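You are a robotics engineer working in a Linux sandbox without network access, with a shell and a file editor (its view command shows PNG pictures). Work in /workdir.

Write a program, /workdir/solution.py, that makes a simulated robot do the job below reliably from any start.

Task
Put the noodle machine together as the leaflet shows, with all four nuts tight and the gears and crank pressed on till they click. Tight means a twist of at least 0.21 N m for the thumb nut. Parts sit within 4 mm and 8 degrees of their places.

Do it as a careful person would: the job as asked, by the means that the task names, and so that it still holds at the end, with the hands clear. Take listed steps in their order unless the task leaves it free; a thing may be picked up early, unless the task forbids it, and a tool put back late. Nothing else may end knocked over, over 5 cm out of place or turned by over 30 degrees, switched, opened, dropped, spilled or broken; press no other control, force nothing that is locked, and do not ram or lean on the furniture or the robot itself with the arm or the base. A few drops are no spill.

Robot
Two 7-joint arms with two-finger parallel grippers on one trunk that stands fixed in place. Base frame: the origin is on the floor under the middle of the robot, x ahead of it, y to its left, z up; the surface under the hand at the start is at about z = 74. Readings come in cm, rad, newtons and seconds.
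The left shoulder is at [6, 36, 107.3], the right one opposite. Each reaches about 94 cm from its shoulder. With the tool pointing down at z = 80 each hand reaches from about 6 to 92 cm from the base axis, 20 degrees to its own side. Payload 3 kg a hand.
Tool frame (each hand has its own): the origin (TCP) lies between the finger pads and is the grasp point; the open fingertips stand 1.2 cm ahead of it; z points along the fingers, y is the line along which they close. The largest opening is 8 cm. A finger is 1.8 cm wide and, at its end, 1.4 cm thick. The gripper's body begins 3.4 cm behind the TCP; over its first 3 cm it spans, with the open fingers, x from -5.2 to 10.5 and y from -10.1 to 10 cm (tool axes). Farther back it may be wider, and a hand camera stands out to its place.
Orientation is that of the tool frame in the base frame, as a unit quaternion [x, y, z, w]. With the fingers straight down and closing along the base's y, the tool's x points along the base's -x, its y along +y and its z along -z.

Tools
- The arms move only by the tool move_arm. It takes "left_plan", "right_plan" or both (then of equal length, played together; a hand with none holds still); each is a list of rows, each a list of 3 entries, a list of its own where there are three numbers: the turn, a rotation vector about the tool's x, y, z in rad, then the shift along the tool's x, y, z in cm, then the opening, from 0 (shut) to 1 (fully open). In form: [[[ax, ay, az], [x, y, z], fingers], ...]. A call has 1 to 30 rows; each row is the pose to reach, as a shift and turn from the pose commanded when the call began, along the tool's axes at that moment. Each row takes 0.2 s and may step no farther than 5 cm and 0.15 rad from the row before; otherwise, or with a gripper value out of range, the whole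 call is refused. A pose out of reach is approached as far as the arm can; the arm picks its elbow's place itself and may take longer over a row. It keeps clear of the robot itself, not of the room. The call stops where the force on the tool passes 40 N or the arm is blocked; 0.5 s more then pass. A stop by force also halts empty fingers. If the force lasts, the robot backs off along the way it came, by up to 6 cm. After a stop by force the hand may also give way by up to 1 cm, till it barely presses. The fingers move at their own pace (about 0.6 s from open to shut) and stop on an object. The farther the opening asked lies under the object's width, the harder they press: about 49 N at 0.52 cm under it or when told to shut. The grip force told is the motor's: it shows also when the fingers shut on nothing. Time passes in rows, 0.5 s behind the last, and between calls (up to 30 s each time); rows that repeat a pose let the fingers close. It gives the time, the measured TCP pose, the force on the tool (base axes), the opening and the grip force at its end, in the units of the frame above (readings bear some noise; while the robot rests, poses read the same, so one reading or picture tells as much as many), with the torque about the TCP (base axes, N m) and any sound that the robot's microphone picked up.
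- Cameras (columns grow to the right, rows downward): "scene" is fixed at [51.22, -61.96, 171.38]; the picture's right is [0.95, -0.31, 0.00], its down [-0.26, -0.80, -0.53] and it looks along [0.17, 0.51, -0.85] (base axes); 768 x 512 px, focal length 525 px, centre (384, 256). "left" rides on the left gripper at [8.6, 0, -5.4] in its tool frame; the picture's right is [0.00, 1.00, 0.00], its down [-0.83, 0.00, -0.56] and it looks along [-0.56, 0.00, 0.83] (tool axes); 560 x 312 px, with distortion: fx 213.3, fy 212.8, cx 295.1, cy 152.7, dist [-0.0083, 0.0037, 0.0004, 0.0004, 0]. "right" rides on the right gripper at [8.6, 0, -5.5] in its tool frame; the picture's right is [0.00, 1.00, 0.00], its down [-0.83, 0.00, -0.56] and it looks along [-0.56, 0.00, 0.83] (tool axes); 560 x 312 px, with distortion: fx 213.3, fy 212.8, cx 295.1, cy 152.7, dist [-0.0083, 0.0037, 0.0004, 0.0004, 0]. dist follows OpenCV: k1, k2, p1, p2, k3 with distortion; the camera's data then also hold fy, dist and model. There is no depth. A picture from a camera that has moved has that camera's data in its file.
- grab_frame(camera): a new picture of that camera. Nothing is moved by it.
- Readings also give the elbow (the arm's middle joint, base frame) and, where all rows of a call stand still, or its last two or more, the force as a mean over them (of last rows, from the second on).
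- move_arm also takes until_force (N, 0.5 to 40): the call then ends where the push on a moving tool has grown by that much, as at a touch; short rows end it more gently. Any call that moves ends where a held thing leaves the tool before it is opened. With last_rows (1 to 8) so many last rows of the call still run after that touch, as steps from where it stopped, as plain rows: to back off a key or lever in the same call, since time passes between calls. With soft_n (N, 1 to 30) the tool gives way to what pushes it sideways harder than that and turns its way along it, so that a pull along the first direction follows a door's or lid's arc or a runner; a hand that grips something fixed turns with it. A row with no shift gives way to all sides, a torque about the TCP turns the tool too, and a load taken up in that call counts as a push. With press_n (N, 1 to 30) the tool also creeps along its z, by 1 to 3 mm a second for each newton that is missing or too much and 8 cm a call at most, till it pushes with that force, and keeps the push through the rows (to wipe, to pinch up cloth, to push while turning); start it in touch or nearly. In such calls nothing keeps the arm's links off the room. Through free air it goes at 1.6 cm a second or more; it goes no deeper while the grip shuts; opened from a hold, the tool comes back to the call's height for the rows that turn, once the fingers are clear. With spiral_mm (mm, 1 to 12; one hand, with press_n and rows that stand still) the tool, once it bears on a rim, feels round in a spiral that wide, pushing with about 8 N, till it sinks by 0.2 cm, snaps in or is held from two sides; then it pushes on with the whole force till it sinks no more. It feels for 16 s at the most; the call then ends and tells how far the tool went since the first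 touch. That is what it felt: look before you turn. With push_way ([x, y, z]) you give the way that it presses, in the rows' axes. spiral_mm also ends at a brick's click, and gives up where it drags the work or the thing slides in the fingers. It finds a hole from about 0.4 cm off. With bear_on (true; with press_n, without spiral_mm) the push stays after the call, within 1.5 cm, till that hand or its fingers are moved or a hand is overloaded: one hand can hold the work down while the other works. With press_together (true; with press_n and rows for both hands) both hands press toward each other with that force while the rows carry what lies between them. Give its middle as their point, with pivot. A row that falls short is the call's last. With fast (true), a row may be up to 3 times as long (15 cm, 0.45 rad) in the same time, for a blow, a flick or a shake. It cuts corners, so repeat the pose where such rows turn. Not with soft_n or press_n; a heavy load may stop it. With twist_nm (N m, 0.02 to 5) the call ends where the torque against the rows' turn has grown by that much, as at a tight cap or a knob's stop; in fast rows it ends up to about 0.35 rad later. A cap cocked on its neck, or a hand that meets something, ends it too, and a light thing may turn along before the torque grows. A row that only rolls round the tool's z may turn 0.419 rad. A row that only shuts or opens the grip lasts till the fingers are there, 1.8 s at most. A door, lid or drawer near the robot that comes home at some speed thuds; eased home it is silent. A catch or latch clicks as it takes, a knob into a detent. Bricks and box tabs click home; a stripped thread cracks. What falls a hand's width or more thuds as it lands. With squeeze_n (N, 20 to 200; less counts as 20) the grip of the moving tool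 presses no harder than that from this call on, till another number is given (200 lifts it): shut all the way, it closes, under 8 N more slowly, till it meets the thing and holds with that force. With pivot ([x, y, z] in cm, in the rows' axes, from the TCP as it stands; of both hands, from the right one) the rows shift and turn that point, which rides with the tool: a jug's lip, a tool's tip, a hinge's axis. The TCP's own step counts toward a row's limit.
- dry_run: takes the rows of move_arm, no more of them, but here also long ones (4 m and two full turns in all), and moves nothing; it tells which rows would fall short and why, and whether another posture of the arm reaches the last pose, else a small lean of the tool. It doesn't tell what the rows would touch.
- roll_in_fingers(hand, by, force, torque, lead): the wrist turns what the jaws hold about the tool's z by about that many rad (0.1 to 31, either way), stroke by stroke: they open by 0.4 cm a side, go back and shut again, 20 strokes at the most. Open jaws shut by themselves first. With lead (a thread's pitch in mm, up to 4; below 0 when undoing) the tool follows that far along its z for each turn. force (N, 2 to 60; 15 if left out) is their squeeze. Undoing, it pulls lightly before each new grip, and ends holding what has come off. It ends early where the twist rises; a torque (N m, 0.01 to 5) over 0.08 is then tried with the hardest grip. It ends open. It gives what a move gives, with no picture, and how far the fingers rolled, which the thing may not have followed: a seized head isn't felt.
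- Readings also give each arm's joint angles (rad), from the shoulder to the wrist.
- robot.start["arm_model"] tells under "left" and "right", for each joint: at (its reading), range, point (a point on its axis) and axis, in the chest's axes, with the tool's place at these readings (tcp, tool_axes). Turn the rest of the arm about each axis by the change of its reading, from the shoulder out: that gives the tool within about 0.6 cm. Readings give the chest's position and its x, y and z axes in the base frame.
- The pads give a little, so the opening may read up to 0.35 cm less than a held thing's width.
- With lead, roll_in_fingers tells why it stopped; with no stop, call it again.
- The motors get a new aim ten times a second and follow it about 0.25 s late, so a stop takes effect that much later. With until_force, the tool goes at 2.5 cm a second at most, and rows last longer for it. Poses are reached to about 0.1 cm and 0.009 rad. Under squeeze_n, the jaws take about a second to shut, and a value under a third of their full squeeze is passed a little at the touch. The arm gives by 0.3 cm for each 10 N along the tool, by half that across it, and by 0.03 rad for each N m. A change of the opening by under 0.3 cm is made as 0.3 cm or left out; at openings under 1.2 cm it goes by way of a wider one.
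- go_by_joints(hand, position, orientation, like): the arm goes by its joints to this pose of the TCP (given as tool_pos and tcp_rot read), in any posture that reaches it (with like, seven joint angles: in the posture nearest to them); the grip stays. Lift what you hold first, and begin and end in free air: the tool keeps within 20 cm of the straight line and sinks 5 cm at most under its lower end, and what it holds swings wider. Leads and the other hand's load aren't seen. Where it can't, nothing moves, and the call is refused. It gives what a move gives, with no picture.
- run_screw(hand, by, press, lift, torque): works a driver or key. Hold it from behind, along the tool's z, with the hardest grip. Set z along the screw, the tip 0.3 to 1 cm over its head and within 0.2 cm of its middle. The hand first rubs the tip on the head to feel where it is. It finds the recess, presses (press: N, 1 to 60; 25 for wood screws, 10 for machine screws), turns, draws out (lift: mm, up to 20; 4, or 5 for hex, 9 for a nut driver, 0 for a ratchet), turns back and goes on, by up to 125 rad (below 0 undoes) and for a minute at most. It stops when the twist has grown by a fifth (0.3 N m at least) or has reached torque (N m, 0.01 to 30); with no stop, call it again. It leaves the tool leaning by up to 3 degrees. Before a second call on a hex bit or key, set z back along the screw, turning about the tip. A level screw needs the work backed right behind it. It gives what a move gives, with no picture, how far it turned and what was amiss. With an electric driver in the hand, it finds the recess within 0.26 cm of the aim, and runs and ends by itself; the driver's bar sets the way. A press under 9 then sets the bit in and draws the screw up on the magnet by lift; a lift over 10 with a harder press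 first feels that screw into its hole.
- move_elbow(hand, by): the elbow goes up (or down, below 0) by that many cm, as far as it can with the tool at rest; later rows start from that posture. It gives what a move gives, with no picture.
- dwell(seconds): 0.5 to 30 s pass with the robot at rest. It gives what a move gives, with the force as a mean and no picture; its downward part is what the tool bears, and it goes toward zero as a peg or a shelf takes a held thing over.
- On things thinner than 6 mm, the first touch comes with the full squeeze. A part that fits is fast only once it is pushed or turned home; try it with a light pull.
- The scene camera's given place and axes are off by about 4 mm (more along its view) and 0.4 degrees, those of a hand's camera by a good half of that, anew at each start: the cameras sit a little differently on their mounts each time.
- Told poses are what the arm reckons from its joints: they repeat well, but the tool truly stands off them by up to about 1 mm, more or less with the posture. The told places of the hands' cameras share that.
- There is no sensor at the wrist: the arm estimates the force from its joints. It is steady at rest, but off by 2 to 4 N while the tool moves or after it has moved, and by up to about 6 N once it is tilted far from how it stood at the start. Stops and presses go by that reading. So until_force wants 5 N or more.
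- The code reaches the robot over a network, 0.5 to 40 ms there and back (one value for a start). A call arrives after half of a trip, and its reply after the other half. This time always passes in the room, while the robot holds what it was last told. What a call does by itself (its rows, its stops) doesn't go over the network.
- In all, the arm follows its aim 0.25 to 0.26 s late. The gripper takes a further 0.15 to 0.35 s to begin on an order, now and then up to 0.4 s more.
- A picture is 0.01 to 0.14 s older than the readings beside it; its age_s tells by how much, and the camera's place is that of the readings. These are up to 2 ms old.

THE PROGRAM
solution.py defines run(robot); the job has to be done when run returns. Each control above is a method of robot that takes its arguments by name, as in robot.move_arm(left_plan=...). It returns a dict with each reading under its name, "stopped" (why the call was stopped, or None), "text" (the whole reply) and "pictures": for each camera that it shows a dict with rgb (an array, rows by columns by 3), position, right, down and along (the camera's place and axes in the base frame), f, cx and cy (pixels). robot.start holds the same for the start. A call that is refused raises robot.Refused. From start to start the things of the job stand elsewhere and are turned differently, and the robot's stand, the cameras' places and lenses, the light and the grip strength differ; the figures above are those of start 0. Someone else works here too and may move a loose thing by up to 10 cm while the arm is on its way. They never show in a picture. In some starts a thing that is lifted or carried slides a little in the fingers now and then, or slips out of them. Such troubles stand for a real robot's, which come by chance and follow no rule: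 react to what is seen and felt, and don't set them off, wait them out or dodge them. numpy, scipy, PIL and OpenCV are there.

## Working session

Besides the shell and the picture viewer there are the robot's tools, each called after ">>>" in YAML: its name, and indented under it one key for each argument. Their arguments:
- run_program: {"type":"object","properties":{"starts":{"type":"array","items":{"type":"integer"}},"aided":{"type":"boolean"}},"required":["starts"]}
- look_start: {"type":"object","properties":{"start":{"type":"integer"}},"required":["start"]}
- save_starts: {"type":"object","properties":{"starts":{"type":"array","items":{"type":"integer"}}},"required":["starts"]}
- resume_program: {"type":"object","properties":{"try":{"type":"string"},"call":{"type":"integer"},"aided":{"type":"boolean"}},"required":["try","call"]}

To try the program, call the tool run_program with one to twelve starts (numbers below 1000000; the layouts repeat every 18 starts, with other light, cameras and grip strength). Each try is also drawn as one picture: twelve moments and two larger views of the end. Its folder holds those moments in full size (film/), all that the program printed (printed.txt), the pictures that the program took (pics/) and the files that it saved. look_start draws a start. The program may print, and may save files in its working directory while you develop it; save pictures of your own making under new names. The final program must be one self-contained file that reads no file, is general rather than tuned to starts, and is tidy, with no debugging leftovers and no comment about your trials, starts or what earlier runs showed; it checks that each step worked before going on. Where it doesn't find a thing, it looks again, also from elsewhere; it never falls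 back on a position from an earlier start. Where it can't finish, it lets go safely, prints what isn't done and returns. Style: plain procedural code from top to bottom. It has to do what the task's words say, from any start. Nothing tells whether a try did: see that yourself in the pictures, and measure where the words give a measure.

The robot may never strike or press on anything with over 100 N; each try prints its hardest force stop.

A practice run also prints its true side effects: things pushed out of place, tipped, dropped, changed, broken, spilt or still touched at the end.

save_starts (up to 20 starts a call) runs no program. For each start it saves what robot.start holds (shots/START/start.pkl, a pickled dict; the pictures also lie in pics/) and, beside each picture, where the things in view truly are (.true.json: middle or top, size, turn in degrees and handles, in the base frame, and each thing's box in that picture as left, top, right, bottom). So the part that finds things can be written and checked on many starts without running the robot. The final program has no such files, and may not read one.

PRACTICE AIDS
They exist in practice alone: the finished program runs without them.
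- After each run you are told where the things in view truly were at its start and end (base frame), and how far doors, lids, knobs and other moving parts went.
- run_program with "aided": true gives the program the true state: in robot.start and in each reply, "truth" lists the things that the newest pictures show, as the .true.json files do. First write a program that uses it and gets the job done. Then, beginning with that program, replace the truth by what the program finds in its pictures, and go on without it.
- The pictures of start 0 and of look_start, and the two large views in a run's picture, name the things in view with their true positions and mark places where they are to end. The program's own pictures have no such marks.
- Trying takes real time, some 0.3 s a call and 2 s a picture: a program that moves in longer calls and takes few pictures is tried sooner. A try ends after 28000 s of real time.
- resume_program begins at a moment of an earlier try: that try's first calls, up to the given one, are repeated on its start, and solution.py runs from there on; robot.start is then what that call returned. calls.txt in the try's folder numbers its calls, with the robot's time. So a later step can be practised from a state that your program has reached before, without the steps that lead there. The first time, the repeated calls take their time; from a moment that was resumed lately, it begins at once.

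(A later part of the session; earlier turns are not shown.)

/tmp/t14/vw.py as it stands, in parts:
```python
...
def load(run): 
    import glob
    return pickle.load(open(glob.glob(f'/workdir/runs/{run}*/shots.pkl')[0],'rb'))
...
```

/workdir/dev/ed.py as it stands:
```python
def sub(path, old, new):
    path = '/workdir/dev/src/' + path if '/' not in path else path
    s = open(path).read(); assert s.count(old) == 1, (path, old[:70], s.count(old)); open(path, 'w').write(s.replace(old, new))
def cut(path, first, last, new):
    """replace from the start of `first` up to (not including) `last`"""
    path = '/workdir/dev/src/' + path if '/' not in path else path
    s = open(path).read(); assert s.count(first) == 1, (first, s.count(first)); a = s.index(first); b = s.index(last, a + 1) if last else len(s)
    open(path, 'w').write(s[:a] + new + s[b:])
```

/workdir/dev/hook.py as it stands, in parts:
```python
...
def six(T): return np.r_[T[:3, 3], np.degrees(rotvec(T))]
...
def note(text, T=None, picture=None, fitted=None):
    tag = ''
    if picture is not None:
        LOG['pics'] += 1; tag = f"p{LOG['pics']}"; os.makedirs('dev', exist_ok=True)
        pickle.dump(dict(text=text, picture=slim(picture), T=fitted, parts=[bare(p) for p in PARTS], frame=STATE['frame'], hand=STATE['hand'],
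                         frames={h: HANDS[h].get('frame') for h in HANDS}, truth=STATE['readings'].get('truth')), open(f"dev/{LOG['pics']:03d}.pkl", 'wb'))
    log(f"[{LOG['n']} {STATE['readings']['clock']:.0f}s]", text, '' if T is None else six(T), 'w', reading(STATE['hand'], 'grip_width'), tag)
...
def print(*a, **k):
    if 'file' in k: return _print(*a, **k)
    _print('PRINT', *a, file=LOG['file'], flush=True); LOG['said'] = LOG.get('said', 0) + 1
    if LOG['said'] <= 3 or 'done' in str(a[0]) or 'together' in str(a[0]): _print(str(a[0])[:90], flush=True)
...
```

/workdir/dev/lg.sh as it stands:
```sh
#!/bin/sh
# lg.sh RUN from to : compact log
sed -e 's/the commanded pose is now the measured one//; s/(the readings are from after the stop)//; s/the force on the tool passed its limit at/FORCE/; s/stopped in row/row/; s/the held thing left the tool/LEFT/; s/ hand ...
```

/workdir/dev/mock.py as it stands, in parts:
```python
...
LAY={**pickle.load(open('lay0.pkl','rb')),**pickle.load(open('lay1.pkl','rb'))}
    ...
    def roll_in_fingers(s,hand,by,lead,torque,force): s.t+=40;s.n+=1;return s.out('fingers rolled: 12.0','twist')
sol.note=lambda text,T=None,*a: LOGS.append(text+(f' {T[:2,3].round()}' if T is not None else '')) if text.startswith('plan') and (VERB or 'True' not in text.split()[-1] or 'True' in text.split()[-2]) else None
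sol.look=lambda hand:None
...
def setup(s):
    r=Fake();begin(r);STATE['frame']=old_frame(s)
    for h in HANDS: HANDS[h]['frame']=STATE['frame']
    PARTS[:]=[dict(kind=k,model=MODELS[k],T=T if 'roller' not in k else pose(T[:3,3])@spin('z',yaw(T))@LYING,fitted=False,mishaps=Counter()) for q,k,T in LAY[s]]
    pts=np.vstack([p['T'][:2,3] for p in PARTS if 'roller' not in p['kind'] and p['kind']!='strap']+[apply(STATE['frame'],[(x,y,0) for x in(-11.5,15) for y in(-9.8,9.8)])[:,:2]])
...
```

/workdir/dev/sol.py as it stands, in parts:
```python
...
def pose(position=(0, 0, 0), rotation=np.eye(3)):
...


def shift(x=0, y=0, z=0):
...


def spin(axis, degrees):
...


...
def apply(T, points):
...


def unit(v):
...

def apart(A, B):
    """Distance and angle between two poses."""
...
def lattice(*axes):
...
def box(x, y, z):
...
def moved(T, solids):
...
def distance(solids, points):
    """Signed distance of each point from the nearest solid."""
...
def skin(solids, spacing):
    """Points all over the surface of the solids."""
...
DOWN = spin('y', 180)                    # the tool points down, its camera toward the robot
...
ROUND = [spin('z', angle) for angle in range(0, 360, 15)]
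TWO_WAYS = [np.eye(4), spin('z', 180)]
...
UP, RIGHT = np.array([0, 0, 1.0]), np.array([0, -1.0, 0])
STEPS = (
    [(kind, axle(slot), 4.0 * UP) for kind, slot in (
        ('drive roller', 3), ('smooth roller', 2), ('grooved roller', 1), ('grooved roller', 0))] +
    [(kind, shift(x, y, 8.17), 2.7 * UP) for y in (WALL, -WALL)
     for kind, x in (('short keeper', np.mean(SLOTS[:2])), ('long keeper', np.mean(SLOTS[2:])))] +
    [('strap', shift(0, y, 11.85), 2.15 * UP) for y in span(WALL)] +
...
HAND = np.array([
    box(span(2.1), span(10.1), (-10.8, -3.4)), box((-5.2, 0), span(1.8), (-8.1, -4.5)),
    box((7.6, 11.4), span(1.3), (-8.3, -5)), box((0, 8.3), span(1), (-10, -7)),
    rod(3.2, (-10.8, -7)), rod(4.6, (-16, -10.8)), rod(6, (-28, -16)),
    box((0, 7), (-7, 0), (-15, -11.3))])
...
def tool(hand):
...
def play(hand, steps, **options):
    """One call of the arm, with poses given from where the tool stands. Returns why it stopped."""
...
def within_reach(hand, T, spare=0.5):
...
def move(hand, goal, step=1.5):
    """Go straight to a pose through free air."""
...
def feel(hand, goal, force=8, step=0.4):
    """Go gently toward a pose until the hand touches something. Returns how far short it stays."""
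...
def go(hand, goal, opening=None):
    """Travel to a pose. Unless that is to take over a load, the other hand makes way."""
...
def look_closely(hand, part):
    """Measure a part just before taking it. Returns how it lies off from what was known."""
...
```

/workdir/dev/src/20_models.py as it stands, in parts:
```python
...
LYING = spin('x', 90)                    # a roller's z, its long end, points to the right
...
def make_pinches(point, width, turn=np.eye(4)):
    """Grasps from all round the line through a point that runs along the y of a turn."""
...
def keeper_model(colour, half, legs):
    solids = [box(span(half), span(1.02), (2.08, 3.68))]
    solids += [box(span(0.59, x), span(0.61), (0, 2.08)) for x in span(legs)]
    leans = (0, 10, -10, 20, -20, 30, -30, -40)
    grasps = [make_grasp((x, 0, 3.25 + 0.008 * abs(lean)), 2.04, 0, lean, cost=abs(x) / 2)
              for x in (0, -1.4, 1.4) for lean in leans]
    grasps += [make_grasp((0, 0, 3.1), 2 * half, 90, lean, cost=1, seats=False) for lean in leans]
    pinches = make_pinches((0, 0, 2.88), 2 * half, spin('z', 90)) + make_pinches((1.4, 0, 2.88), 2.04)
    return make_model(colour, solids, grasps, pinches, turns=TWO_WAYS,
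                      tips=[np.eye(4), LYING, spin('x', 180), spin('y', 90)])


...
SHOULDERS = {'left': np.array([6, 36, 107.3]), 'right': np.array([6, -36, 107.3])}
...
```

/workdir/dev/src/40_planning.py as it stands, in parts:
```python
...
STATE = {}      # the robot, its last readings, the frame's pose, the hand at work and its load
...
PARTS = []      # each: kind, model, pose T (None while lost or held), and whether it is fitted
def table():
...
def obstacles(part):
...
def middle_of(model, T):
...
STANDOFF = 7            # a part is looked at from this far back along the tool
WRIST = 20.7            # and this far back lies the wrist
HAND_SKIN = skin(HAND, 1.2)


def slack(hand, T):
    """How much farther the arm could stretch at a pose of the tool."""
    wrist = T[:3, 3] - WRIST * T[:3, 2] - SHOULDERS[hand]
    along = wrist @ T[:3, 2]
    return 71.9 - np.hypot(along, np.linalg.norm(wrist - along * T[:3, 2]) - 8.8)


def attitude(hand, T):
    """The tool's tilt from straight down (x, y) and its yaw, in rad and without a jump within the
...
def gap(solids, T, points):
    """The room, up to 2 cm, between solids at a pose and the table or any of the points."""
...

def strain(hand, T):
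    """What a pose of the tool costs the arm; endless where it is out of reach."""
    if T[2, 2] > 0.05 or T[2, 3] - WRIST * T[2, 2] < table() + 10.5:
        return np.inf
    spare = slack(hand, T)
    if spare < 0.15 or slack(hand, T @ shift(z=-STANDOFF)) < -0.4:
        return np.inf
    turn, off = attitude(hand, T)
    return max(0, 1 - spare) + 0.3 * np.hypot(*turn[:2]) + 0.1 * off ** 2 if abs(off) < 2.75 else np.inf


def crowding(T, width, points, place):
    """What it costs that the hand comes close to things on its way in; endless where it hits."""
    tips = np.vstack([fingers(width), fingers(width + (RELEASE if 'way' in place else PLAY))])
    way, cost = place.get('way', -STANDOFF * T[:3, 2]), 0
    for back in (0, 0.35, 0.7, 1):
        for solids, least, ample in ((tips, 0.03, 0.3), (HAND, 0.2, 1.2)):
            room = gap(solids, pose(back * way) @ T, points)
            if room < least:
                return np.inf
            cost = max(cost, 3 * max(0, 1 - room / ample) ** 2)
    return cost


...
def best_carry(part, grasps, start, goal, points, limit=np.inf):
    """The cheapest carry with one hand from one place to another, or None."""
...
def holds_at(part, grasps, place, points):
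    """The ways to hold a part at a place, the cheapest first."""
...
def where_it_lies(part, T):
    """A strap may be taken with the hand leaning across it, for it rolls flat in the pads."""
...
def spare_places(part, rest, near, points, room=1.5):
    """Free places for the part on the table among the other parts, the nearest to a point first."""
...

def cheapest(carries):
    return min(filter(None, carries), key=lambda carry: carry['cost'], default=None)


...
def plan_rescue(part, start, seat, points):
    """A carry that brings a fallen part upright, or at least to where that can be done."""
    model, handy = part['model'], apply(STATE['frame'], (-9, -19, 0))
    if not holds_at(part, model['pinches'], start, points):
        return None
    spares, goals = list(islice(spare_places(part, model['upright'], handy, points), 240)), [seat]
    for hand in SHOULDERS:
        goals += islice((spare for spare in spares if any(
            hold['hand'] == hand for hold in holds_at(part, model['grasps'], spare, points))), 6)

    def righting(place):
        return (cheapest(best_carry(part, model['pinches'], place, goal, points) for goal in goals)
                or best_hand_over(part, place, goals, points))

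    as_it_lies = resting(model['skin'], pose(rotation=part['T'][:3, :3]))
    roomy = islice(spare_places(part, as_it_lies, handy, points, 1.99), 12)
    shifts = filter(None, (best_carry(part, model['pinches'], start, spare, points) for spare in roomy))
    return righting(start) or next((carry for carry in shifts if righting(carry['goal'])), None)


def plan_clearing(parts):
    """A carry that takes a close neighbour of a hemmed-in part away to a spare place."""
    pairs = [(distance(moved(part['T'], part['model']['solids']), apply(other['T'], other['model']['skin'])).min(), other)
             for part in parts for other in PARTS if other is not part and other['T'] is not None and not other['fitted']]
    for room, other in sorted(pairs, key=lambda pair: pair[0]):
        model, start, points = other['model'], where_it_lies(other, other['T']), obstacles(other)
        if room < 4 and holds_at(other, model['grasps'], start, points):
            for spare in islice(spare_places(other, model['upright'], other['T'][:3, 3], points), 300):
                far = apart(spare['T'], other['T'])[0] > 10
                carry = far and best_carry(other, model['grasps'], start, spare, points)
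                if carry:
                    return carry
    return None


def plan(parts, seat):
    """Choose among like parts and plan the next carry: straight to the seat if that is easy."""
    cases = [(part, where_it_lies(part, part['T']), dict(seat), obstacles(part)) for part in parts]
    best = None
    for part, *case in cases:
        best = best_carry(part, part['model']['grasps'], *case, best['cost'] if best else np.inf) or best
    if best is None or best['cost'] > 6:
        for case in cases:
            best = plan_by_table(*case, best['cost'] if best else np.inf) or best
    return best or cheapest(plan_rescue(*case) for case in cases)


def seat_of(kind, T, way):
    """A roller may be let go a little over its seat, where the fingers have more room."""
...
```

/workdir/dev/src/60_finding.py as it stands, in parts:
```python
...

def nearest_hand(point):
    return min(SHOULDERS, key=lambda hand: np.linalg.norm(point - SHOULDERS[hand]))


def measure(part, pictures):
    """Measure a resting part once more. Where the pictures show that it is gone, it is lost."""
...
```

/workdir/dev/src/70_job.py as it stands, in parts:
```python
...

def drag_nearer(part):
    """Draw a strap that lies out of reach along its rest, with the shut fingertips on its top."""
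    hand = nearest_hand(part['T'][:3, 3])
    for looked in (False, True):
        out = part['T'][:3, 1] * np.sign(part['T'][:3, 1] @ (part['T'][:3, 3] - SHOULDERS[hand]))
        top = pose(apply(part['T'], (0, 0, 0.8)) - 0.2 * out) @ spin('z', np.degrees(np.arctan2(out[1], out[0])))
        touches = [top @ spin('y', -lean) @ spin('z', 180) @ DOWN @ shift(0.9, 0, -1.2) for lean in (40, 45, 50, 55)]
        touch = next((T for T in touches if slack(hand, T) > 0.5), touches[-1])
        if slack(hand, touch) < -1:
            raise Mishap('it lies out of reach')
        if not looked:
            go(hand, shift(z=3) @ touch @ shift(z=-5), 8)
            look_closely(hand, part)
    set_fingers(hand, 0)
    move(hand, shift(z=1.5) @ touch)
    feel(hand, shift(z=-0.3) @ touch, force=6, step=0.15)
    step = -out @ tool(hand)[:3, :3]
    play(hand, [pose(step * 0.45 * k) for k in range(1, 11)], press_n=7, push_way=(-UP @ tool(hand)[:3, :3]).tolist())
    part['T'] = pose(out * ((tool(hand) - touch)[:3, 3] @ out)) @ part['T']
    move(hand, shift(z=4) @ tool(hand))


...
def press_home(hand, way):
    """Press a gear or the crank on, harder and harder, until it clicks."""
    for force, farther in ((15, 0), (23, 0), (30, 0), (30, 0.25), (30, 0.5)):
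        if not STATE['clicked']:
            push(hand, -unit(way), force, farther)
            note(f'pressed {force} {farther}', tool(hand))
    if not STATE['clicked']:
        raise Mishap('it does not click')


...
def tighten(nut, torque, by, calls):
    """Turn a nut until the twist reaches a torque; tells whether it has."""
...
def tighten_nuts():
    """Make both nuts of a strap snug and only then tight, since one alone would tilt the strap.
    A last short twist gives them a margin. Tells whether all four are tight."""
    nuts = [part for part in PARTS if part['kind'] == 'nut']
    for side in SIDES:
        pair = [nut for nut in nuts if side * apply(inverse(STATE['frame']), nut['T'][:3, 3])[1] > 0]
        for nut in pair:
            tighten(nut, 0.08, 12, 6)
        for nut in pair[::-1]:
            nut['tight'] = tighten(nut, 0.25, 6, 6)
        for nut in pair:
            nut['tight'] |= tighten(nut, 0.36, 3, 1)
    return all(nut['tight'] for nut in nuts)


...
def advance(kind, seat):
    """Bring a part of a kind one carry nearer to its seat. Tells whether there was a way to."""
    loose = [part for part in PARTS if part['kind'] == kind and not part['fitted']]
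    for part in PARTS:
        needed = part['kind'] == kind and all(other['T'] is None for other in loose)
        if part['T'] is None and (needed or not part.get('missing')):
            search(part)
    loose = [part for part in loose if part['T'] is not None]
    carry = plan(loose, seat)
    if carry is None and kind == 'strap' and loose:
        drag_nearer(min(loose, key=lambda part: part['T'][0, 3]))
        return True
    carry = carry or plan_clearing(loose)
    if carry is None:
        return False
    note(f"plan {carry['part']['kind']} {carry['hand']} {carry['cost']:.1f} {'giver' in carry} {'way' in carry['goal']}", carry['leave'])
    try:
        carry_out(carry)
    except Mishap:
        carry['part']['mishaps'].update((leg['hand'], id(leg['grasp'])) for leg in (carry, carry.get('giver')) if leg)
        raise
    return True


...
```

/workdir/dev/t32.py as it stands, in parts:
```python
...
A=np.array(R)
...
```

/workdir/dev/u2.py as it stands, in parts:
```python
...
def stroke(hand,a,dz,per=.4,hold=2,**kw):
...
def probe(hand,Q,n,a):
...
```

```bash
cd /workdir/dev; sh lg.sh 029_start31 "state 14" "plan red" 330; sh lg.sh 029_start29 "state 14" "plan red" 330 | head -5;  sh lg.sh 029_start31 "state 13" "state 14" 330 | tail -32
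```

```text
== state 14 at call 413 cpu 101
[413 1740s] plan red gear right 1.0 False True [75.84 -13.57 81.51 -61.71 -97.51 -88.25] w 4.16 
== state 14 at call 406 cpu 104
[406 1716s] plan red gear right 1.5 False True [75.8 -13.63 81.47 -66.41 -100.85 -86.63] w 4.17 
 [330] roll_in_fingers [60.34 -10.52 88.83] [1.2 -0.9 -3.] 4.24 fingers rolled: 12.008 | strokes: 5
[330 1272s] turned 12 0.08 None -1.08 [0.01 0.01 0.19 -0.52 0.16 147.9] w 4.24 
 [333] roll_in_fingers [60.3 -10.53 88.67] [-0.4 1.3 -2.3] 4.22 fingers rolled: 12.008 | strokes: 5
[333 1330s] turned 12 0.08 None -1.08 [-0.02 0.04 0.16 0.35 -0.18 147.56] w 4.22 
 [336] roll_in_fingers [60.3 -10.53 88.37] [1.8 0.9 -1.9] 4.28 fingers rolled: 9.338 | strokes: 10
[336 1405s] turned 12 0.08 None -1.57 [-0.02 0.04 0.27 -0.61 0.93 175.74] w 4.28 
[339 1408s] seat nut 0.85 [0.01 0.02 0.17 -0.97 -0.19 -0.] w 3.99 p47
 [343] roll_in_fingers [78.94 -10.56 88.44] [0.5 0. -1.6] 4.16 fingers rolled: 1.134 | strokes: 3 | stopped: the twist at the wrist rose to the torque asked for
[343 1433s] turned 12 0.08 the twist at the wrist rose to the torque asked for 0.29 [0. 0.04 0.03 -0.08 0.01 69.4] w 4.16 
 [348] roll_in_fingers [60.31 -10.55 88.38] [1.4 -0.2 -1.1] 4.18 fingers rolled: 3.543 | strokes: 3 | stopped: the twist at the wrist rose to the torque asked for
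[348 1462s] turned 12 0.08 the twist at the wrist rose to the torque asked for -1.30 [-0.01 0.05 0.11 0.16 0.36 160.4] w 4.18 
 [354] roll_in_fingers [60.33 -10.54 88.39] [1.3 0.8 -2.6] 4.28 fingers rolled: 0.367 | strokes: 2 | stopped: the twist at the wrist rose to the torque asked for
[354 1489s] turned 6 0.25 the twist at the wrist rose to the torque asked for 0.90 [0.01 0.03 0.05 -0.07 -0.02 34.36] w 4.28 
 [359] roll_in_fingers [78.92 -10.56 88.49] [-0.2 0.2 -4.3] 4.26 fingers rolled: 0.035 | strokes: 2 | stopped: the twist at the wrist rose to the torque asked for
[359 1509s] turned 6 0.25 the twist at the wrist rose to the torque asked for 1.32 [-0.01 0.05 -0.04 -0.12 0.22 10.29] w 4.26 
 [364] roll_in_fingers [78.95 -10.46 88.46] [1.8 -0.8 -2.3] 4.28 fingers rolled: 1.222 | strokes: 4 | stopped: the twist at the wrist rose to the torque asked for
[364 1541s] turned 3 0.36 the twist at the wrist rose to the torque asked for 0.22 [-0.04 -0.05 -0.01 0.1 -0.29 73.56] w 4.28 
 [369] roll_in_fingers [60.3 -10.52 88.46] [1.1 0.7 -2.] 4.18 fingers rolled: 0.192 | strokes: 2 | stopped: the twist at the wrist rose to the torque asked for
[369 1563s] turned 3 0.36 the twist at the wrist rose to the torque asked for 1.27 [-0.03 0.03 -0.03 -0.02 -0.39 13.14] w 4.18 
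 [377] roll_in_fingers [78.92 4.5 88.44] [0.8 -1.2 1.6] 4.18 fingers rolled: 0.733 | strokes: 2 | stopped: the twist at the wrist rose to the torque asked for
[377 1596s] turned 12 0.08 the twist at the wrist rose to the torque asked for 1.65 [0.02 0.03 -0.02 0.11 -0.06 -8.65] w 4.18 
 [385] roll_in_fingers [60.32 4.44 88.49] [0.3 1.1 -3.2] 4.16 fingers rolled: 1.117 | strokes: 3 | stopped: the twist at the wrist rose to the torque asked for
[385 1631s] turned 12 0.08 the twist at the wrist rose to the torque asked for 0.25 [-0.02 0.04 -0.03 -0.2 0. 71.68] w 4.16 
 [390] roll_in_fingers [60.29 4.47 88.46] [1.3 -0.6 -3.8] 4.26 fingers rolled: 0.384 | strokes: 2 | stopped: the twist at the wrist rose to the torque asked for
[390 1653s] turned 6 0.25 the twist at the wrist rose to the torque asked for 1.01 [-0.06 0.02 -0.02 0.05 -0.05 27.95] w 4.26 
 [398] roll_in_fingers [78.92 4.49 88.43] [-0.7 -1.5 0.5] 4.26 fingers rolled: 0.367 | strokes: 2 | stopped: the twist at the wrist rose to the torque asked for
[398 1685s] turned 6 0.25 the twist at the wrist rose to the torque asked for 1.12 [0.02 0.02 -0.02 0.05 0.39 21.83] w 4.26 
 [403] roll_in_fingers [78.9 4.48 88.44] [-0.5 -0.5 1.2] 4.26 fingers rolled: 3.002 | strokes: 2
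[403 1702s] turned 3 0.36 None -1.50 [0.04 0.02 -0.04 0.07 -0.15 171.82] w 4.26 
 [411] roll_in_fingers [60.4 4.43 88.46] [1.3 2. -2.] 4.16 fingers rolled: 0.017 | strokes: 2 | stopped: the twist at the wrist rose to the torque asked for
[411 1737s] turned 3 0.36 the twist at the wrist rose to the torque asked for 1.39 [0.06 0.03 -0.02 -0.02 0.29 6.24] w 4.16 
== state 14 at call 413 cpu 101
```

```bash
cd /workdir/dev; cp -r src src_029; python3 - <<'E'
from ed import *
cut('40_planning.py','def strain(hand, T):','def crowding(','''def strain(hand, T):
    """What a pose of the tool costs the arm; endless where it is out of reach. The wrist can
    bend up only so far, and once tilted it loses some of its roll at one end."""
    wrist, spare = T[:3, 3] - WRIST * T[:3, 2], slack(hand, T)
    if T[2, 2] > 0.05 or wrist[2] < table() + 10.5:
        return np.inf
    if spare < 0.15 or slack(hand, T @ shift(z=-STANDOFF)) < -0.4:
        return np.inf
    turn, off = attitude(hand, T)
    tilt, out = np.hypot(*turn[:2]), (wrist - SHOULDERS[hand])[:2]
    if tilt * unit(T[:2, 2]) @ unit(out) > 0.26 + 0.013 * np.linalg.norm(out):
        return np.inf
    if not min(2.2 * tilt, 1.15) - 2.75 < off * np.sign(SHOULDERS[hand][1]) < 2.75:
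        return np.inf
    return max(0, 1 - spare) + 0.3 * tilt + 0.1 * off ** 2


''')
sub('20_models.py','''    pinches = make_pinches((0, 0, 2.88), 2 * half, spin('z', 90)) + make_pinches((1.4, 0, 2.88), 2.04)
''','''    pinches = make_pinches((0, 0, 2.88), 2 * half, spin('z', 90)) + make_pinches((1.4, 0, 2.88), 2.04)
    pinches += make_pinches((legs, 0, 1.84), 3.68, LYING)
''')
sub('70_job.py','((15, 0), (23, 0), (30, 0), (30, 0.25), (30, 0.5))','((15, 0), (23, 0), (30, 0), (30, 0.25), (30, 0.5), (30, 0.8), (30, 1.2))')
sub('70_job.py','tighten(nut, 0.36, 3, 1)','tighten(nut, 0.36, 3, 2)')
E
cat mock_before.txt | cut -c1-250
```

```text
0 cpu 75 robot 1829 calls 415 fitted 20 ['plan nut right 0.3 False False [ 58. -20.]', 'plan nut right 1.8 False False [ 68. -24.]']
1 cpu 84 robot 1836 calls 420 fitted 20 ['plan short keeper right 2.2 False False [ 60. -24.]', 'plan nut right 0.7 False False [ 60. -22.]', 'plan nut right 2.2 False False [ 68. -24.]']
2 cpu 66 robot 1818 calls 411 fitted 20 ['plan nut right 0.3 False False [ 58. -20.]', 'plan nut right 0.9 False False [ 68. -24.]']
3 cpu 45 robot 1827 calls 411 fitted 20 ['plan nut right 0.3 False False [ 58. -20.]', 'plan chute right 3.6 False False [ 87. -30.]']
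4 cpu 72 robot 1847 calls 423 fitted 20 ['plan nut right 0.3 False False [ 58. -22.]', 'plan nut right 1.9 False False [ 68. -24.]', 'plan chute right 2.8 False False [ 82. -24.]']
5 cpu 83 robot 1821 calls 412 fitted 20 ['plan nut right 0.3 False False [ 58. -20.]', 'plan nut right 2.9 False False [ 68. -24.]']
6 cpu 51 robot 1779 calls 397 fitted 20 ['plan nut right 0.3 False False [ 58. -20.]']
7 cpu 71 robot 1810 calls 410 fitted 20 ['plan nut right 0.3 False False [ 58. -20.]', 'plan nut right 2.0 False False [ 68. -24.]']
8 cpu 49 robot 1794 calls 397 fitted 20 ['plan nut right 0.7 False False [ 60. -22.]']
9 cpu 49 robot 1789 calls 400 fitted 20 ['plan nut right 0.7 False False [ 60. -22.]']
```

```bash
cd /workdir/dev; python3 - <<'E'
from ed import *
cut('40_planning.py','def plan_clearing(parts):','def plan(parts, seat):','''def plan_drag(part):
    """A stroke of the shut fingertips on a part's top that draws it into reach or away from the
    frame. A strap is drawn only across its length, so that it stays on its rest."""
    model, points = part['model'], obstacles(part)
    surface = apply(part['T'], model['skin'])
    top = surface[surface[:, 2] > surface[:, 2].max() - 0.1].mean(0)
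    hand, frame = nearest_hand(top), moved(STATE['frame'], box((-11.5, 15), (-13, 11), (0, 20)))

    def awkward(way):
        far = np.linalg.norm((top + way - SHOULDERS[hand])[:2])
        return max(0, far - 76) + max(0, 12 - distance(frame, (top + way)[None])[0])

    axes = [part['T'] @ turn @ spin('z', 90) for turn in TWO_WAYS] if part['kind'] == 'strap' else ROUND[::2]
    headings = [spin('z', np.degrees(np.arctan2(axis[1, 0], axis[0, 0]))) for axis in axes]
    for way in sorted((STROKE * heading[:3, 0] for heading in headings), key=awkward):
        room = min(gap(model['solids'], pose(share * way + 2 * UP) @ part['T'], points + 2 * UP) for share in (0.5, 1))
        touches = [pose(top + 0.04 * way) @ heading @ spin('y', -lean) @ spin('z', 180) @ DOWN @ shift(0.9, 0, -1.2)
                   for heading in headings for lean in range(10, 56, 5)]
        if room > 0.1 and awkward(way) < awkward(0) - 1:
            costs = [strain(hand, T) + crowding(T, 0, points, {}) + crowding(pose(way) @ T, 0, points, {}) for T in touches]
            if min(costs) < np.inf:
                return dict(part=part, hand=hand, touch=touches[np.argmin(costs)], way=way)
    return None


def plan_clearing(part):
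    """A carry that takes a close neighbour of a hemmed-in part away to a spare place."""
    solids = moved(part['T'], part['model']['solids'])
    loose = [other for other in PARTS if other is not part and other['T'] is not None and not other['fitted']]
    rooms = [distance(solids, apply(other['T'], other['model']['skin'])).min() for other in loose]
    for other in [loose[k] for k in np.argsort(rooms) if rooms[k] < 5]:
        model, start, points = other['model'], where_it_lies(other, other['T']), obstacles(other)
        if holds_at(other, model['grasps'], start, points):
            for spare in islice(spare_places(other, model['upright'], other['T'][:3, 3], points), 400):
                far = apart(spare['T'], part['T'])[0] > 13
                carry = far and best_carry(other, model['grasps'], start, spare, points)
                if carry:
                    return carry
    return None


''')
sub('40_planning.py','''HAND_SKIN = skin(HAND, 1.2)
''','''STROKE = 4.5            # a part that cannot be taken is drawn this far at a time
HAND_SKIN = skin(HAND, 1.2)
''')
sub('60_finding.py','''def nearest_hand(point):
    return min(SHOULDERS, key=lambda hand: np.linalg.norm(point - SHOULDERS[hand]))


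''','')
sub('40_planning.py','''def slack(hand, T):''','''def nearest_hand(point):
    return min(SHOULDERS, key=lambda hand: np.linalg.norm(point - SHOULDERS[hand]))


def slack(hand, T):''')
E
cat src/[0-9]*.py > sol2.py; cat > t34.py <<'E'
import sys,sol2;sys.modules['sol']=sol2
from mock import *
for s in range(18):
    r=setup(s);st=sorted([p for p in PARTS if p['kind']=='strap'],key=lambda p:p['T'][0,3])
    for p in PARTS:
        if 'roller' in p['kind'] or p is st[0]: p['T']=None
    part=st[1];hand='left'
    out = part['T'][:3, 1] * np.sign(part['T'][:3, 1] @ (part['T'][:3, 3] - SHOULDERS[hand]))
    top = pose(apply(part['T'], (0, 0, 0.8)) - 0.2 * out) @ spin('z', np.degrees(np.arctan2(out[1], out[0])))
    touches = [top @ spin('y', -lean) @ spin('z', 180) @ DOWN @ shift(0.9, 0, -1.2) for lean in (40, 45, 50, 55)]
    d=plan_drag(part);need=plan([part],seat_of(*STEPS[9])) is None
    print(s,round(np.linalg.norm((part['T'][:3,3]-SHOULDERS[hand])[:2]),1),need,np.array([slack(hand,T) for T in touches]),np.array([slack(hand,T@shift(z=-7)) for T in touches]),d and (np.degrees(np.arccos(-d['touch'][2,2])).round(),d['way'].round(1),round(slack(hand,d['touch']),2)))
E
python3 t34.py
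```

```text
0 87.4 True [1.99 2.38 2.56 2.53] [7.63 8.46 9.   9.24] None
1 86.4 True [2.98 3.37 3.53 3.49] [ 8.65  9.47 10.   10.22] None
2 87.5 True [1.93 2.32 2.49 2.44] [7.59 8.42 8.95 9.17] None
3 88.6 True [0.3  0.8  1.16 1.4 ] [5.4  6.3  6.98 7.47] None
4 87.2 True [2.16 2.54 2.7  2.65] [7.84 8.66 9.18 9.39] None
5 88.3 True [1.18 1.57 1.72 1.64] [6.87 7.7  8.21 8.4 ] None
6 86.5 False [2.47 2.94 3.27 3.46] [7.73 8.61 9.26 9.71] None
7 88.1 True [1.11 1.57 1.85 1.98] [6.53 7.41 8.04 8.43] None
8 87.6 True [1.76 2.17 2.37 2.37] [7.37 8.21 8.77 9.04] None
9 88.4 True [0.49 0.99 1.35 1.59] [5.6  6.49 7.17 7.66] None
10 88.6 True [0.63 1.08 1.36 1.48] [6.06 6.94 7.56 7.95] None
11 86.6 True [2.59 3.02 3.25 3.32] [8.12 8.97 9.56 9.89] None
12 88.7 True [0.75 1.13 1.29 1.21] [6.42 7.25 7.77 7.97] None
13 87.9 True [1.35 1.78 2.03 2.12] [6.85 7.71 8.31 8.66] None
14 86.7 True [2.7  3.07 3.22 3.15] [8.39 9.21 9.71 9.9 ] None
15 88.4 True [0.76 1.24 1.55 1.72] [6.07 6.97 7.62 8.06] None
16 87.3 True [1.94 2.34 2.54 2.56] [7.54 8.38 8.93 9.21] None
17 86.5 True [2.76 3.13 3.29 3.23] [8.44 9.26 9.77 9.97] None
```

```bash
cd /workdir/dev; cat >> t34.py <<'E'
    T=touches[1];p=T[:3,3]-WRIST*T[:3,2]-SHOULDERS[hand];o=unit(p*(1,1,0));d=unit(T[:3,2]*(1,1,0))*45
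    print('    off',-np.degrees(attitude(hand,T)[1]).round(),'lat',(-d@np.cross(UP,o)).round())
E
python3 t34.py | grep off | tr '\n' ' '; cat > t33.py <<'E'
from t32 import *
o,l,r,zz,off,f=A.T;tilt=np.hypot(o,l)
base=o<15+.75*r
print(A[base&(f>0)&(l>-15)].round())
print(A[base&(off>125)&(o>30)&(r>62)].round())
E
python3 t33.py
```

```text
    off 123.0 lat -8.0     off 124.0 lat -7.0     off 125.0 lat -6.0     off 98.0 lat -22.0     off 126.0 lat -6.0     off 139.0 lat 2.0     off 102.0 lat -20.0     off 109.0 lat -15.0     off 120.0 lat -9.0     off 98.0 lat -22.0     off 110.0 lat -15.0     off 113.0 lat -13.0     off 141.0 lat 3.0     off 113.0 lat -13.0     off 127.0 lat -5.0     off 105.0 lat -18.0     off 118.0 lat -10.0     off 124.0 lat -6.0 [[-36. -11.  74. -14. 134.   1.]
 [-27.   1.  66. -13. 147.   1.]
 [-22. -13.  72. -11. 126.   1.]
 [ 23. -13.  65. -10. 128.   1.]
 [ 24. -11.  75. -11. 155.   1.]
 [-31.  16.  65. -12. 142.   1.]
 [-33.  -8.  73. -11. 120.   1.]
 [ 15.  40.  65. -16. 133.   1.]]
[[ 33.  28.  66. -15. 148.   0.]
 [ 46. -44.  69. -21. 157.   1.]
 [ 42.  78.  62. -15. 156.   0.]
 [ 40. -30.  64. -18. 131.   1.]
 [ 39. -65.  76. -17. 150.   1.]
 [ 32.  16.  65. -15. 126.   0.]
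 [ 60. -44.  63.  -9. 136.   0.]
 [ 39.  68.  71. -11. 154.   0.]
 [ 39.  48.  66. -21. 157.   0.]
 [ 48. -63.  65.  -5. 153.   2.]
 [ 43.  68.  67. -14. 143.   0.]
 [ 45.  50.  69.  -8. 157.   0.]]
```

```bash
cd /workdir/dev; python3 - <<'E'
from ed import *
cut('40_planning.py','def strain(hand, T):','def crowding(','''def strain(hand, T):
    """What a pose of the tool costs the arm; endless where it is out of reach. The wrist tilts
    outward only so far, and tilted any other way it loses some of its roll at one end."""
    wrist, spare = T[:3, 3] - WRIST * T[:3, 2], slack(hand, T)
    if T[2, 2] > 0.05 or wrist[2] < table() + 10.5:
        return np.inf
    if spare < 0.15 or slack(hand, T @ shift(z=-STANDOFF)) < -0.4:
        return np.inf
    turn, off = attitude(hand, T)
    tilt, out = np.hypot(*turn[:2]) * unit(T[:2, 2]), (wrist - SHOULDERS[hand])[:2]
    outward = max(0, tilt @ unit(out))
    lost = min(2.2 * np.linalg.norm(tilt - outward * unit(out)), 1.15)
    if outward > 0.26 + 0.013 * np.linalg.norm(out) or not lost - 2.75 < off * np.sign(SHOULDERS[hand][1]) < 2.75:
        return np.inf
    return max(0, 1 - spare) + 0.3 * np.linalg.norm(tilt) + 0.1 * off ** 2


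''')
E
cat src/[0-9]*.py > sol2.py; python3 t34.py | grep -v off | cut -c1-20,75-; cat > t35.py <<'E'
import sys,sol2;sys.modules['sol']=sol2
from ot import *
STATE['frame']=shift(70,0,74)
P=pickle.load(open('../runs/030_start0/probe.pkl','rb'))
ok=np.array([strain(h,T)<np.inf for h,T,t in P]);bad=np.array(['short' in t for h,T,t in P]);print(ok.sum(),(ok&bad).sum(),(~ok&~bad).sum())
for (h,T,t),k in zip(P,ok&bad):
    if k: print(h,round(strain(h,T),2),t[24:150])
E
python3 t35.py; tail -n 8 mock_before.txt | cut -c1-250
```

```text
0 87.4 True [1.99 2. array([-4.5,  0.1,  0. ]), np.float64(1.36))
1 86.4 True [2.98 3..0), array([-4.5, -0. , -0. ]), np.float64(1.43))
2 87.5 True [1.93 2. array([-4.5,  0.3,  0. ]), np.float64(1.78))
3 88.6 True [0.3  0.
4 87.2 True [2.16 2. array([-4.5,  0.4,  0. ]), np.float64(1.4))
5 88.3 True [1.18 1. array([-4.4,  1. ,  0. ]), np.float64(1.16))
6 86.5 False [2.47 2, array([-4.4, -0.7, -0. ]), np.float64(1.0))
7 88.1 True [1.11 1. array([-4.5, -0.6, -0. ]), np.float64(1.22))
8 87.6 True [1.76 2. array([-4.5, -0.1, -0. ]), np.float64(1.17))
9 88.4 True [0.49 0.
10 88.6 True [0.63 1, array([-4.3, -1.3, -0. ]), np.float64(1.11))
11 86.6 True [2.59 3, array([-4.5, -0.7, -0. ]), np.float64(1.14))
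12 88.7 True [0.75 1, array([-4.4,  0.9,  0. ]), np.float64(1.11))
13 87.9 True [1.35 1
14 86.7 True [2.7  3, array([-4.5,  0.4,  0. ]), np.float64(1.27))
15 88.4 True [0.76 1, array([-4.4, -0.7, -0. ]), np.float64(1.22))
16 87.3 True [1.94 2
17 86.5 True [2.76 3, array([-4.5, -0.2, -0. ]), np.float64(1.33))
822 10 241
right 0.66 ort: row 11, 12 (row 11: joint 2, 7 at its end (1 is at the shoulder); short by 0.4 cm and 1.047 rad; another posture of the a
right 0.48 ort: row 12 (row 12: the arm is stretched; short by 2.1 cm and 4.957 rad; another posture of the arm reaches the last pose)
right 0.59 ort: row 12 (row 12: the arm is stretched; short by 2.1 cm and 5.079 rad; another posture of the arm reaches the last pose)
right 0.44 ort: row 12 (row 12: joint 5, 6 at its end (1 is at the shoulder); short by 0.5 cm and 0.716 rad; another posture of the arm r
right 0.55 ort: row 12 (row 12: the arm is stretched; short by 1.5 cm and 5.62 rad; another posture of the arm reaches the last pose)
right 1.02 ort: row 12 (row 12: joint 2, 7 at its end (1 is at the shoulder); short by 0.5 cm and 0.052 rad; another posture of the arm r
right 0.44 ort: row 12 (row 12: joint 2, 7 at its end (1 is at the shoulder); short by 0.7 cm and 1.117 rad; another posture of the arm r
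right 0.64 ort: row 12 (row 12: joint 7 at its end (1 is at the shoulder); short by 0.1 cm and 0.314 rad; another posture of the arm reac
left 0.7 rt: row 12 (row 12: joint 2, 7 at its end (1 is at the shoulder); short by 0.3 cm and 0.873 rad; another posture of the arm re
left 0.61 rt: row 12 (row 12: the arm is stretched; short by 2.5 cm and 3.997 rad; another posture of the arm reaches the last pose)
3 cpu 45 robot 1827 calls 411 fitted 20 ['plan nut right 0.3 False False [ 58. -20.]', 'plan chute right 3.6 False False [ 87. -30.]']
4 cpu 72 robot 1847 calls 423 fitted 20 ['plan nut right 0.3 False False [ 58. -22.]', 'plan nut right 1.9 False False [ 68. -24.]', 'plan chute right 2.8 False False [ 82. -24.]']
5 cpu 83 robot 1821 calls 412 fitted 20 ['plan nut right 0.3 False False [ 58. -20.]', 'plan nut right 2.9 False False [ 68. -24.]']
6 cpu 51 robot 1779 calls 397 fitted 20 ['plan nut right 0.3 False False [ 58. -20.]']
7 cpu 71 robot 1810 calls 410 fitted 20 ['plan nut right 0.3 False False [ 58. -20.]', 'plan nut right 2.0 False False [ 68. -24.]']
8 cpu 49 robot 1794 calls 397 fitted 20 ['plan nut right 0.7 False False [ 60. -22.]']
9 cpu 49 robot 1789 calls 400 fitted 20 ['plan nut right 0.7 False False [ 60. -22.]']
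10 cpu 44 robot 1783 calls 399 fitted 20 ['plan short keeper right 3.6 False False [ 58. -10.]']
```

```bash
cd /workdir/dev; cat > t34.py <<'E'
import sys,sol2;sys.modules['sol']=sol2
from mock import *
for s in (3,9,13,16):
    r=setup(s);st=sorted([p for p in PARTS if p['kind']=='strap'],key=lambda p:p['T'][0,3])
    for p in PARTS:
        if 'roller' in p['kind'] or p is st[0]: p['T']=None
    part=st[1];hand='left';pts=obstacles(part)
    out = part['T'][:3, 1] * np.sign(part['T'][:3, 1] @ (part['T'][:3, 3] - SHOULDERS[hand]))
    top = pose(apply(part['T'], (0, 0, 0.8)) - 0.2 * out) @ spin('z', np.degrees(np.arctan2(out[1], out[0])))
    touches = [top @ spin('y', -lean) @ spin('z', 180) @ DOWN @ shift(0.9, 0, -1.2) for lean in (40, 45, 50, 55)]
    print(s,part['T'][:3,3],out,np.array([strain(hand,T) for T in touches]),np.array([gap(HAND,T,pts) for T in touches]),np.array([gap(HAND,pose(-4.5*out)@T,pts) for T in touches]),np.array([crowding(pose(-4.5*out)@T,0,pts,{}) for T in touches]))
E
python3 t34.py
```

```text
3 [92.81 18.27 75.22] [ 0.98  0.22 -0.  ] [1.21 0.72 0.54 0.56] [2.   2.   2.   1.77] [1.79 1.1  0.51 0.05] [inf inf inf inf]
9 [91.65 14.08 75.24] [ 0.98  0.17 -0.01] [1.02 0.53 0.54 0.56] [1.08 0.15 0.02 0.02] [-0.43 -0.81 -1.35 -1.67] [inf inf inf inf]
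13 [92.47 20.19 75.14] [ 1.    0.07 -0.  ] [0.6  0.62 0.64 0.66] [2.   2.   2.   1.69] [2.   2.   2.   1.71] [0 0 0 0]
16 [91.87 20.13 74.98] [ 1.    0.01 -0.01] [0.64 0.66 0.68 0.7 ] [2.   2.   2.   1.53] [2.   2.   2.   1.58] [0 0 0 0]
```

```bash
cd /workdir/dev; python3 - <<'E'
from ed import *
cut('40_planning.py','def plan_drag(part):','def plan_clearing(part):','''def best_touch(hand, top, way, points):
    """The pose in which the shut fingertips best draw a spot along a way, or None. They touch
    with their edge, and by choice trail behind the leaning hand."""
    trailing = pose(top + 0.04 * way) @ spin('z', np.degrees(np.arctan2(way[1], way[0])))
    best = np.inf, None
    for yaw, lean in sorted(lattice(range(-180, 180, 15), range(15, 56, 5)), key=lambda pair: abs(pair[0])):
        T = trailing @ spin('z', yaw) @ spin('y', lean) @ DOWN @ shift(0.9, 0, -1.2)
        cost = abs(yaw) / 60 + abs(lean - 40) / 30 + strain(hand, T)
        if cost < best[0]:
            cost += crowding(T, 0, points, {}) + crowding(pose(way) @ T, 0, points, {})
            best = (cost, T) if cost < best[0] else best
    return best[1]


def plan_drag(part):
    """A stroke of the fingertips on a part's top that draws it into reach or away from the frame.
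    A strap is drawn only across its length, so that it stays on its rest."""
    model, T, points = part['model'], part['T'], obstacles(part)
    middle, surface = middle_of(model, T), apply(T, model['skin'])
    core = surface[np.linalg.norm((surface - middle)[:, :2], axis=1) < 1.3]
    top = core[core[:, 2] > core[:, 2].max() - 0.1].mean(0)
    hand, frame = nearest_hand(top), moved(STATE['frame'], box((-11.5, 15), (-13, 11), (0, 20)))

    def awkward(way):
        far = np.linalg.norm((top + way - SHOULDERS[hand])[:2])
        return 2 * max(0, far - 76) + max(0, 12 - distance(frame, (top + way)[None])[0])

    axes = [(T @ turn)[:3, 1] for turn in TWO_WAYS] if part['kind'] == 'strap' else [turn[:3, 1] for turn in ROUND]
    for way in sorted((STROKE * unit(axis * (1, 1, 0)) for axis in axes), key=awkward):
        room = min(gap(model['solids'], pose(share * way + 2 * UP) @ T, points + 2 * UP) for share in (0.5, 1))
        if room > 0.1 and awkward(way) < awkward(0) - 1:
            touch = best_touch(hand, top, way, np.vstack([points, surface[surface[:, 2] > top[2] + 0.4]]))
            if touch is not None:
                return dict(part=part, hand=hand, touch=touch, way=way)
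    return None


''')
cut('70_job.py','def drag_nearer(part):','# ---','''def drag(part, hand, touch, way):
    """Draw a part along with the shut fingertips on its top. Any but a strap may tip or roll
    on the way, so it has to be looked for afterwards."""
    go(hand, touch @ shift(z=-STANDOFF), 0)
    touch = look_closely(hand, part) @ touch
    move(hand, within_reach(hand, shift(z=1.5) @ touch, 0))
    feel(hand, shift(z=-0.3) @ touch, force=6, step=0.15)
    axes = tool(hand)[:3, :3]
    play(hand, [pose(way @ axes * k / 10) for k in range(1, 11)], press_n=7, push_way=(-UP @ axes).tolist())
    part['last'] = pose((tool(hand) - touch)[:3, 3] * (1, 1, 0)) @ part['T']
    part['T'] = part['last'] if part['kind'] == 'strap' else None
    move(hand, shift(z=4) @ tool(hand))


''')
sub('70_job.py','''    if carry is None and kind == 'strap' and loose:
        drag_nearer(min(loose, key=lambda part: part['T'][0, 3]))
        return True
    carry = carry or plan_clearing(loose)
''','''    stroke = None if carry else first(map(plan_drag, sorted(loose, key=lambda part: part['T'][0, 3])))
    if stroke:
        note(f"plan drag {kind} {stroke['hand']} {stroke['way']} False", stroke['touch'])
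        drag(**stroke)
        return True
    carry = carry or first(map(plan_clearing, loose))
''')
sub('40_planning.py','''def cheapest(carries):''','''def first(options):
    return next(filter(None, options), None)


def cheapest(carries):''')
sub('40_planning.py',"next((carry for carry in shifts if righting(carry['goal'])), None)","first(carry for carry in shifts if righting(carry['goal']))")
E
grep -n "first" src/*.py | grep -v '"""' | cut -c1-170
```

```text
src/20_models.py:21:    same. Its tips are the ways in which it can lie on the table; it is laid out in the first of
src/40_planning.py:189:    for first in holds_at(part, model['pinches'], start, points)[:30]:
src/40_planning.py:190:        for second in (second for second in seconds.values() if second['hand'] != first['hand']):
src/40_planning.py:192:                taker = inverse(first['grasp']['tool']) @ turn @ second['grasp']['tool']
src/40_planning.py:194:                    cost = first['cost'] + second['cost'] + 3 + 2 * (1 + taker[2, 2])
src/40_planning.py:195:                    options.append(dict(second, giver=first, taker=taker, cost=cost))
src/40_planning.py:224:def first(options):
src/40_planning.py:239:        first = second and best_carry(part, grasps, start, spare, points, limit - second['cost'])
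src/40_planning.py:240:        if first:
src/40_planning.py:241:            limit = first['cost'] + second['cost']
src/40_planning.py:242:            best = dict(first, cost=limit)
src/40_planning.py:266:    return righting(start) or first(carry for carry in shifts if righting(carry['goal']))
src/50_moving.py:50:    for first in range(0, len(path), 20):
src/50_moving.py:51:        stretch = path[first:first + 20]
src/70_job.py:285:    stroke = None if carry else first(map(plan_drag, sorted(loose, key=lambda part: part['T'][0, 3])))
src/70_job.py:290:    carry = carry or first(map(plan_clearing, loose))
```

```bash
cd /workdir/dev; sed -i 's/def first(options)/def first_of(options)/; s/or first(carry for/or first_of(carry for/' src/40_planning.py; sed -i 's/first(map/first_of(map/' src/70_job.py; tail -n 7 mock_before.txt | cut -c1-250; pkill -f mock.py; sh build.sh hook.py; sed -i "s/'True' not in text.split()\[-1\] or/'True' not in text.split()[-1] or/" mock.py; (OMP_NUM_THREADS=1 python3 mock.py "[9,3,10,13,16,0,1,2,4]" > ma.txt 2>&1 &) ; OMP_NUM_THREADS=1 timeout 560 python3 mock.py "[12,17,5,6,7,8,11,14,15]" > mb.txt 2>&1; cat ma.txt mb.txt | cut -c1-330
```

```text
5 cpu 83 robot 1821 calls 412 fitted 20 ['plan nut right 0.3 False False [ 58. -20.]', 'plan nut right 2.9 False False [ 68. -24.]']
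6 cpu 51 robot 1779 calls 397 fitted 20 ['plan nut right 0.3 False False [ 58. -20.]']
7 cpu 71 robot 1810 calls 410 fitted 20 ['plan nut right 0.3 False False [ 58. -20.]', 'plan nut right 2.0 False False [ 68. -24.]']
8 cpu 49 robot 1794 calls 397 fitted 20 ['plan nut right 0.7 False False [ 60. -22.]']
9 cpu 49 robot 1789 calls 400 fitted 20 ['plan nut right 0.7 False False [ 60. -22.]']
10 cpu 44 robot 1783 calls 399 fitted 20 ['plan short keeper right 3.6 False False [ 58. -10.]']
11 cpu 78 robot 1808 calls 409 fitted 20 ['plan nut right 0.7 False False [ 60. -22.]', 'plan nut right 1.9 False False [ 68. -24.]']
9 cpu 14 robot 265 calls 115 fitted 9 []
3 cpu 61 robot 1827 calls 411 fitted 20 ['plan drag strap left [-4.39 -1.    0.  ] False [92. 18.]', 'plan nut right 0.3 False False [ 58. -20.]', 'plan chute right 3.6 False False [ 87. -30.]']
10 cpu 49 robot 1782 calls 398 fitted 20 ['plan short keeper right 3.6 False False [ 58. -10.]', 'plan drag strap left [-4.32 -1.27 -0.  ] False [94. 36.]']
13 cpu 62 robot 1838 calls 416 fitted 20 ['plan drag strap left [-4.49 -0.31  0.  ] False [92. 20.]', 'plan nut right 0.3 False False [ 58. -22.]', 'plan nut right 4.3 False False [ 62. -24.]']
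16 cpu 41 robot 1804 calls 402 fitted 20 ['plan drag strap left [-4.5  -0.03  0.  ] False [92. 20.]', 'plan nut right 0.3 False False [ 58. -20.]']
0 cpu 75 robot 1840 calls 424 fitted 20 ['plan drag strap left [-4.5  0.1 -0. ] False [92. 22.]', 'plan nut right 0.3 False False [ 58. -20.]', 'plan nut right 1.8 False False [ 68. -24.]', 'plan chute right 2.2 False False [ 86. -24.]']
1 cpu 73 robot 1835 calls 419 fitted 20 ['plan short keeper right 2.2 False False [ 60. -24.]', 'plan drag strap left [-4.5  -0.05 -0.  ] False [92. 26.]', 'plan nut right 0.7 False False [ 60. -22.]', 'plan nut right 2.2 False False [ 68. -24.]']
2 cpu 58 robot 1817 calls 410 fitted 20 ['plan drag strap left [-4.49  0.31  0.  ] False [92. 20.]', 'plan nut right 0.3 False False [ 58. -20.]', 'plan nut right 0.9 False False [ 68. -24.]']
4 cpu 89 robot 1846 calls 422 fitted 20 ['plan drag strap left [-4.48  0.38 -0.  ] False [91. 19.]', 'plan nut right 0.3 False False [ 58. -22.]', 'plan nut right 1.9 False False [ 68. -24.]', 'plan chute right 2.8 False False [ 82. -24.]']
12 cpu 91 robot 1826 calls 412 fitted 20 ['plan drag strap left [-4.41  0.9   0.  ] False [93. 24.]', 'plan nut right 0.3 False False [ 58. -20.]', 'plan nut right 1.1 False False [ 68. -24.]']
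17 cpu 55 robot 1811 calls 405 fitted 20 ['plan drag strap left [-4.5  -0.17  0.  ] False [92. 29.]', 'plan nut right 0.3 False False [ 58. -20.]']
5 cpu 84 robot 1821 calls 412 fitted 20 ['plan drag strap left [-4.38  1.02 -0.  ] False [93. 20.]', 'plan nut right 0.3 False False [ 58. -20.]', 'plan nut right 2.9 False False [ 68. -24.]']
6 cpu 50 robot 1779 calls 397 fitted 20 ['plan nut right 0.3 False False [ 58. -20.]']
7 cpu 65 robot 1809 calls 409 fitted 20 ['plan drag strap left [-4.46 -0.6   0.  ] False [93. 22.]', 'plan nut right 0.3 False False [ 58. -20.]', 'plan nut right 2.0 False False [ 68. -24.]']
8 cpu 38 robot 1792 calls 396 fitted 20 ['plan drag strap left [-4.5  -0.12  0.  ] False [92. 23.]', 'plan nut right 0.7 False False [ 60. -22.]']
11 cpu 81 robot 1807 calls 408 fitted 20 ['plan drag strap left [-4.45 -0.66 -0.  ] False [92. 28.]', 'plan nut right 0.7 False False [ 60. -22.]', 'plan nut right 1.9 False False [ 68. -24.]']
14 cpu 83 robot 1829 calls 414 fitted 20 ['plan drag strap left [-4.48  0.37 -0.  ] False [91. 21.]', 'plan nut right 0.3 False False [ 58. -20.]', 'plan nut right 3.3 False False [ 63. -24.]']
```

```bash
cd /workdir/dev; cat > t34.py <<'E'
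from mock import *
s=9
r=setup(s);st=sorted([p for p in PARTS if p['kind']=='strap'],key=lambda p:p['T'][0,3]);print([six(p['T']) for p in st])
for i,(k,T,w) in enumerate(STEPS[:9]):
    p=st[0] if k=='strap' else next(p for p in PARTS if p['kind']==k and not p['fitted']);p.update(T=STATE['frame']@T,fitted=True)
part=st[1];hand='left';pts=obstacles(part)
out = part['T'][:3, 1] * np.sign(part['T'][:3, 1] @ (part['T'][:3, 3] - SHOULDERS[hand]));way=-4.5*out
print('room',[gap(part['model']['solids'], pose(share * way + 2 * UP) @ part['T'], pts + 2 * UP) for share in (0.5, 1)])
for off in (0,2,3,4):
  top=apply(part['T'],(0,0,.8))+off*np.cross(UP,out)
  T=best_touch(hand,top,way,pts);print(off,T is not None and (six(T),slack(hand,T),gap(HAND,pose(way)@T,pts)))
for d in (0,1,2,3,4.5):
  part['T']=pose(-d*out)@LAY[s][[i for i,p in enumerate(PARTS) if p is part][0]][2];c=plan([part],seat_of(*STEPS[9]));print(d,c and (c['hand'],c['cost'],'way' in c['goal']))
E
python3 t34.py; tail -n 1 mb.txt | cut -c1-200
```

```text
[array([87.11, 13.27, 75.21,  0.45,  0.71, 99.9 ]), array([91.65, 14.08, 75.24,  0.17,  0.41, 99.94])]
room [2, 2]
0 False
2 (array([ 91.17,  16.01,  77.54, 163.63, -28.95,  51.59]), np.float64(1.1566134524315004), np.float64(1.6158501794882252))
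3 (array([ 90.87,  17.01,  77.54, 167.37,  -7.4 ,  60.92]), np.float64(2.1313253534843994), np.float64(1.507060068349672))
4 (array([ 90.7 ,  18.  ,  77.54, 167.37,  -7.4 ,  60.92]), np.float64(2.5016718211133053), 2)
0 None
1 None
2 None
3 ('left', np.float64(0.9280763490850388), True)
4.5 ('left', np.float64(0.5507230044501338), True)
14 cpu 83 robot 1829 calls 414 fitted 20 ['plan drag strap left [-4.48  0.37 -0.  ] False [91. 21.]', 'plan nut right 0.3 False False [ 58. -20.]', 'plan nut right 3.3 False False [ 63. -24.]']
```

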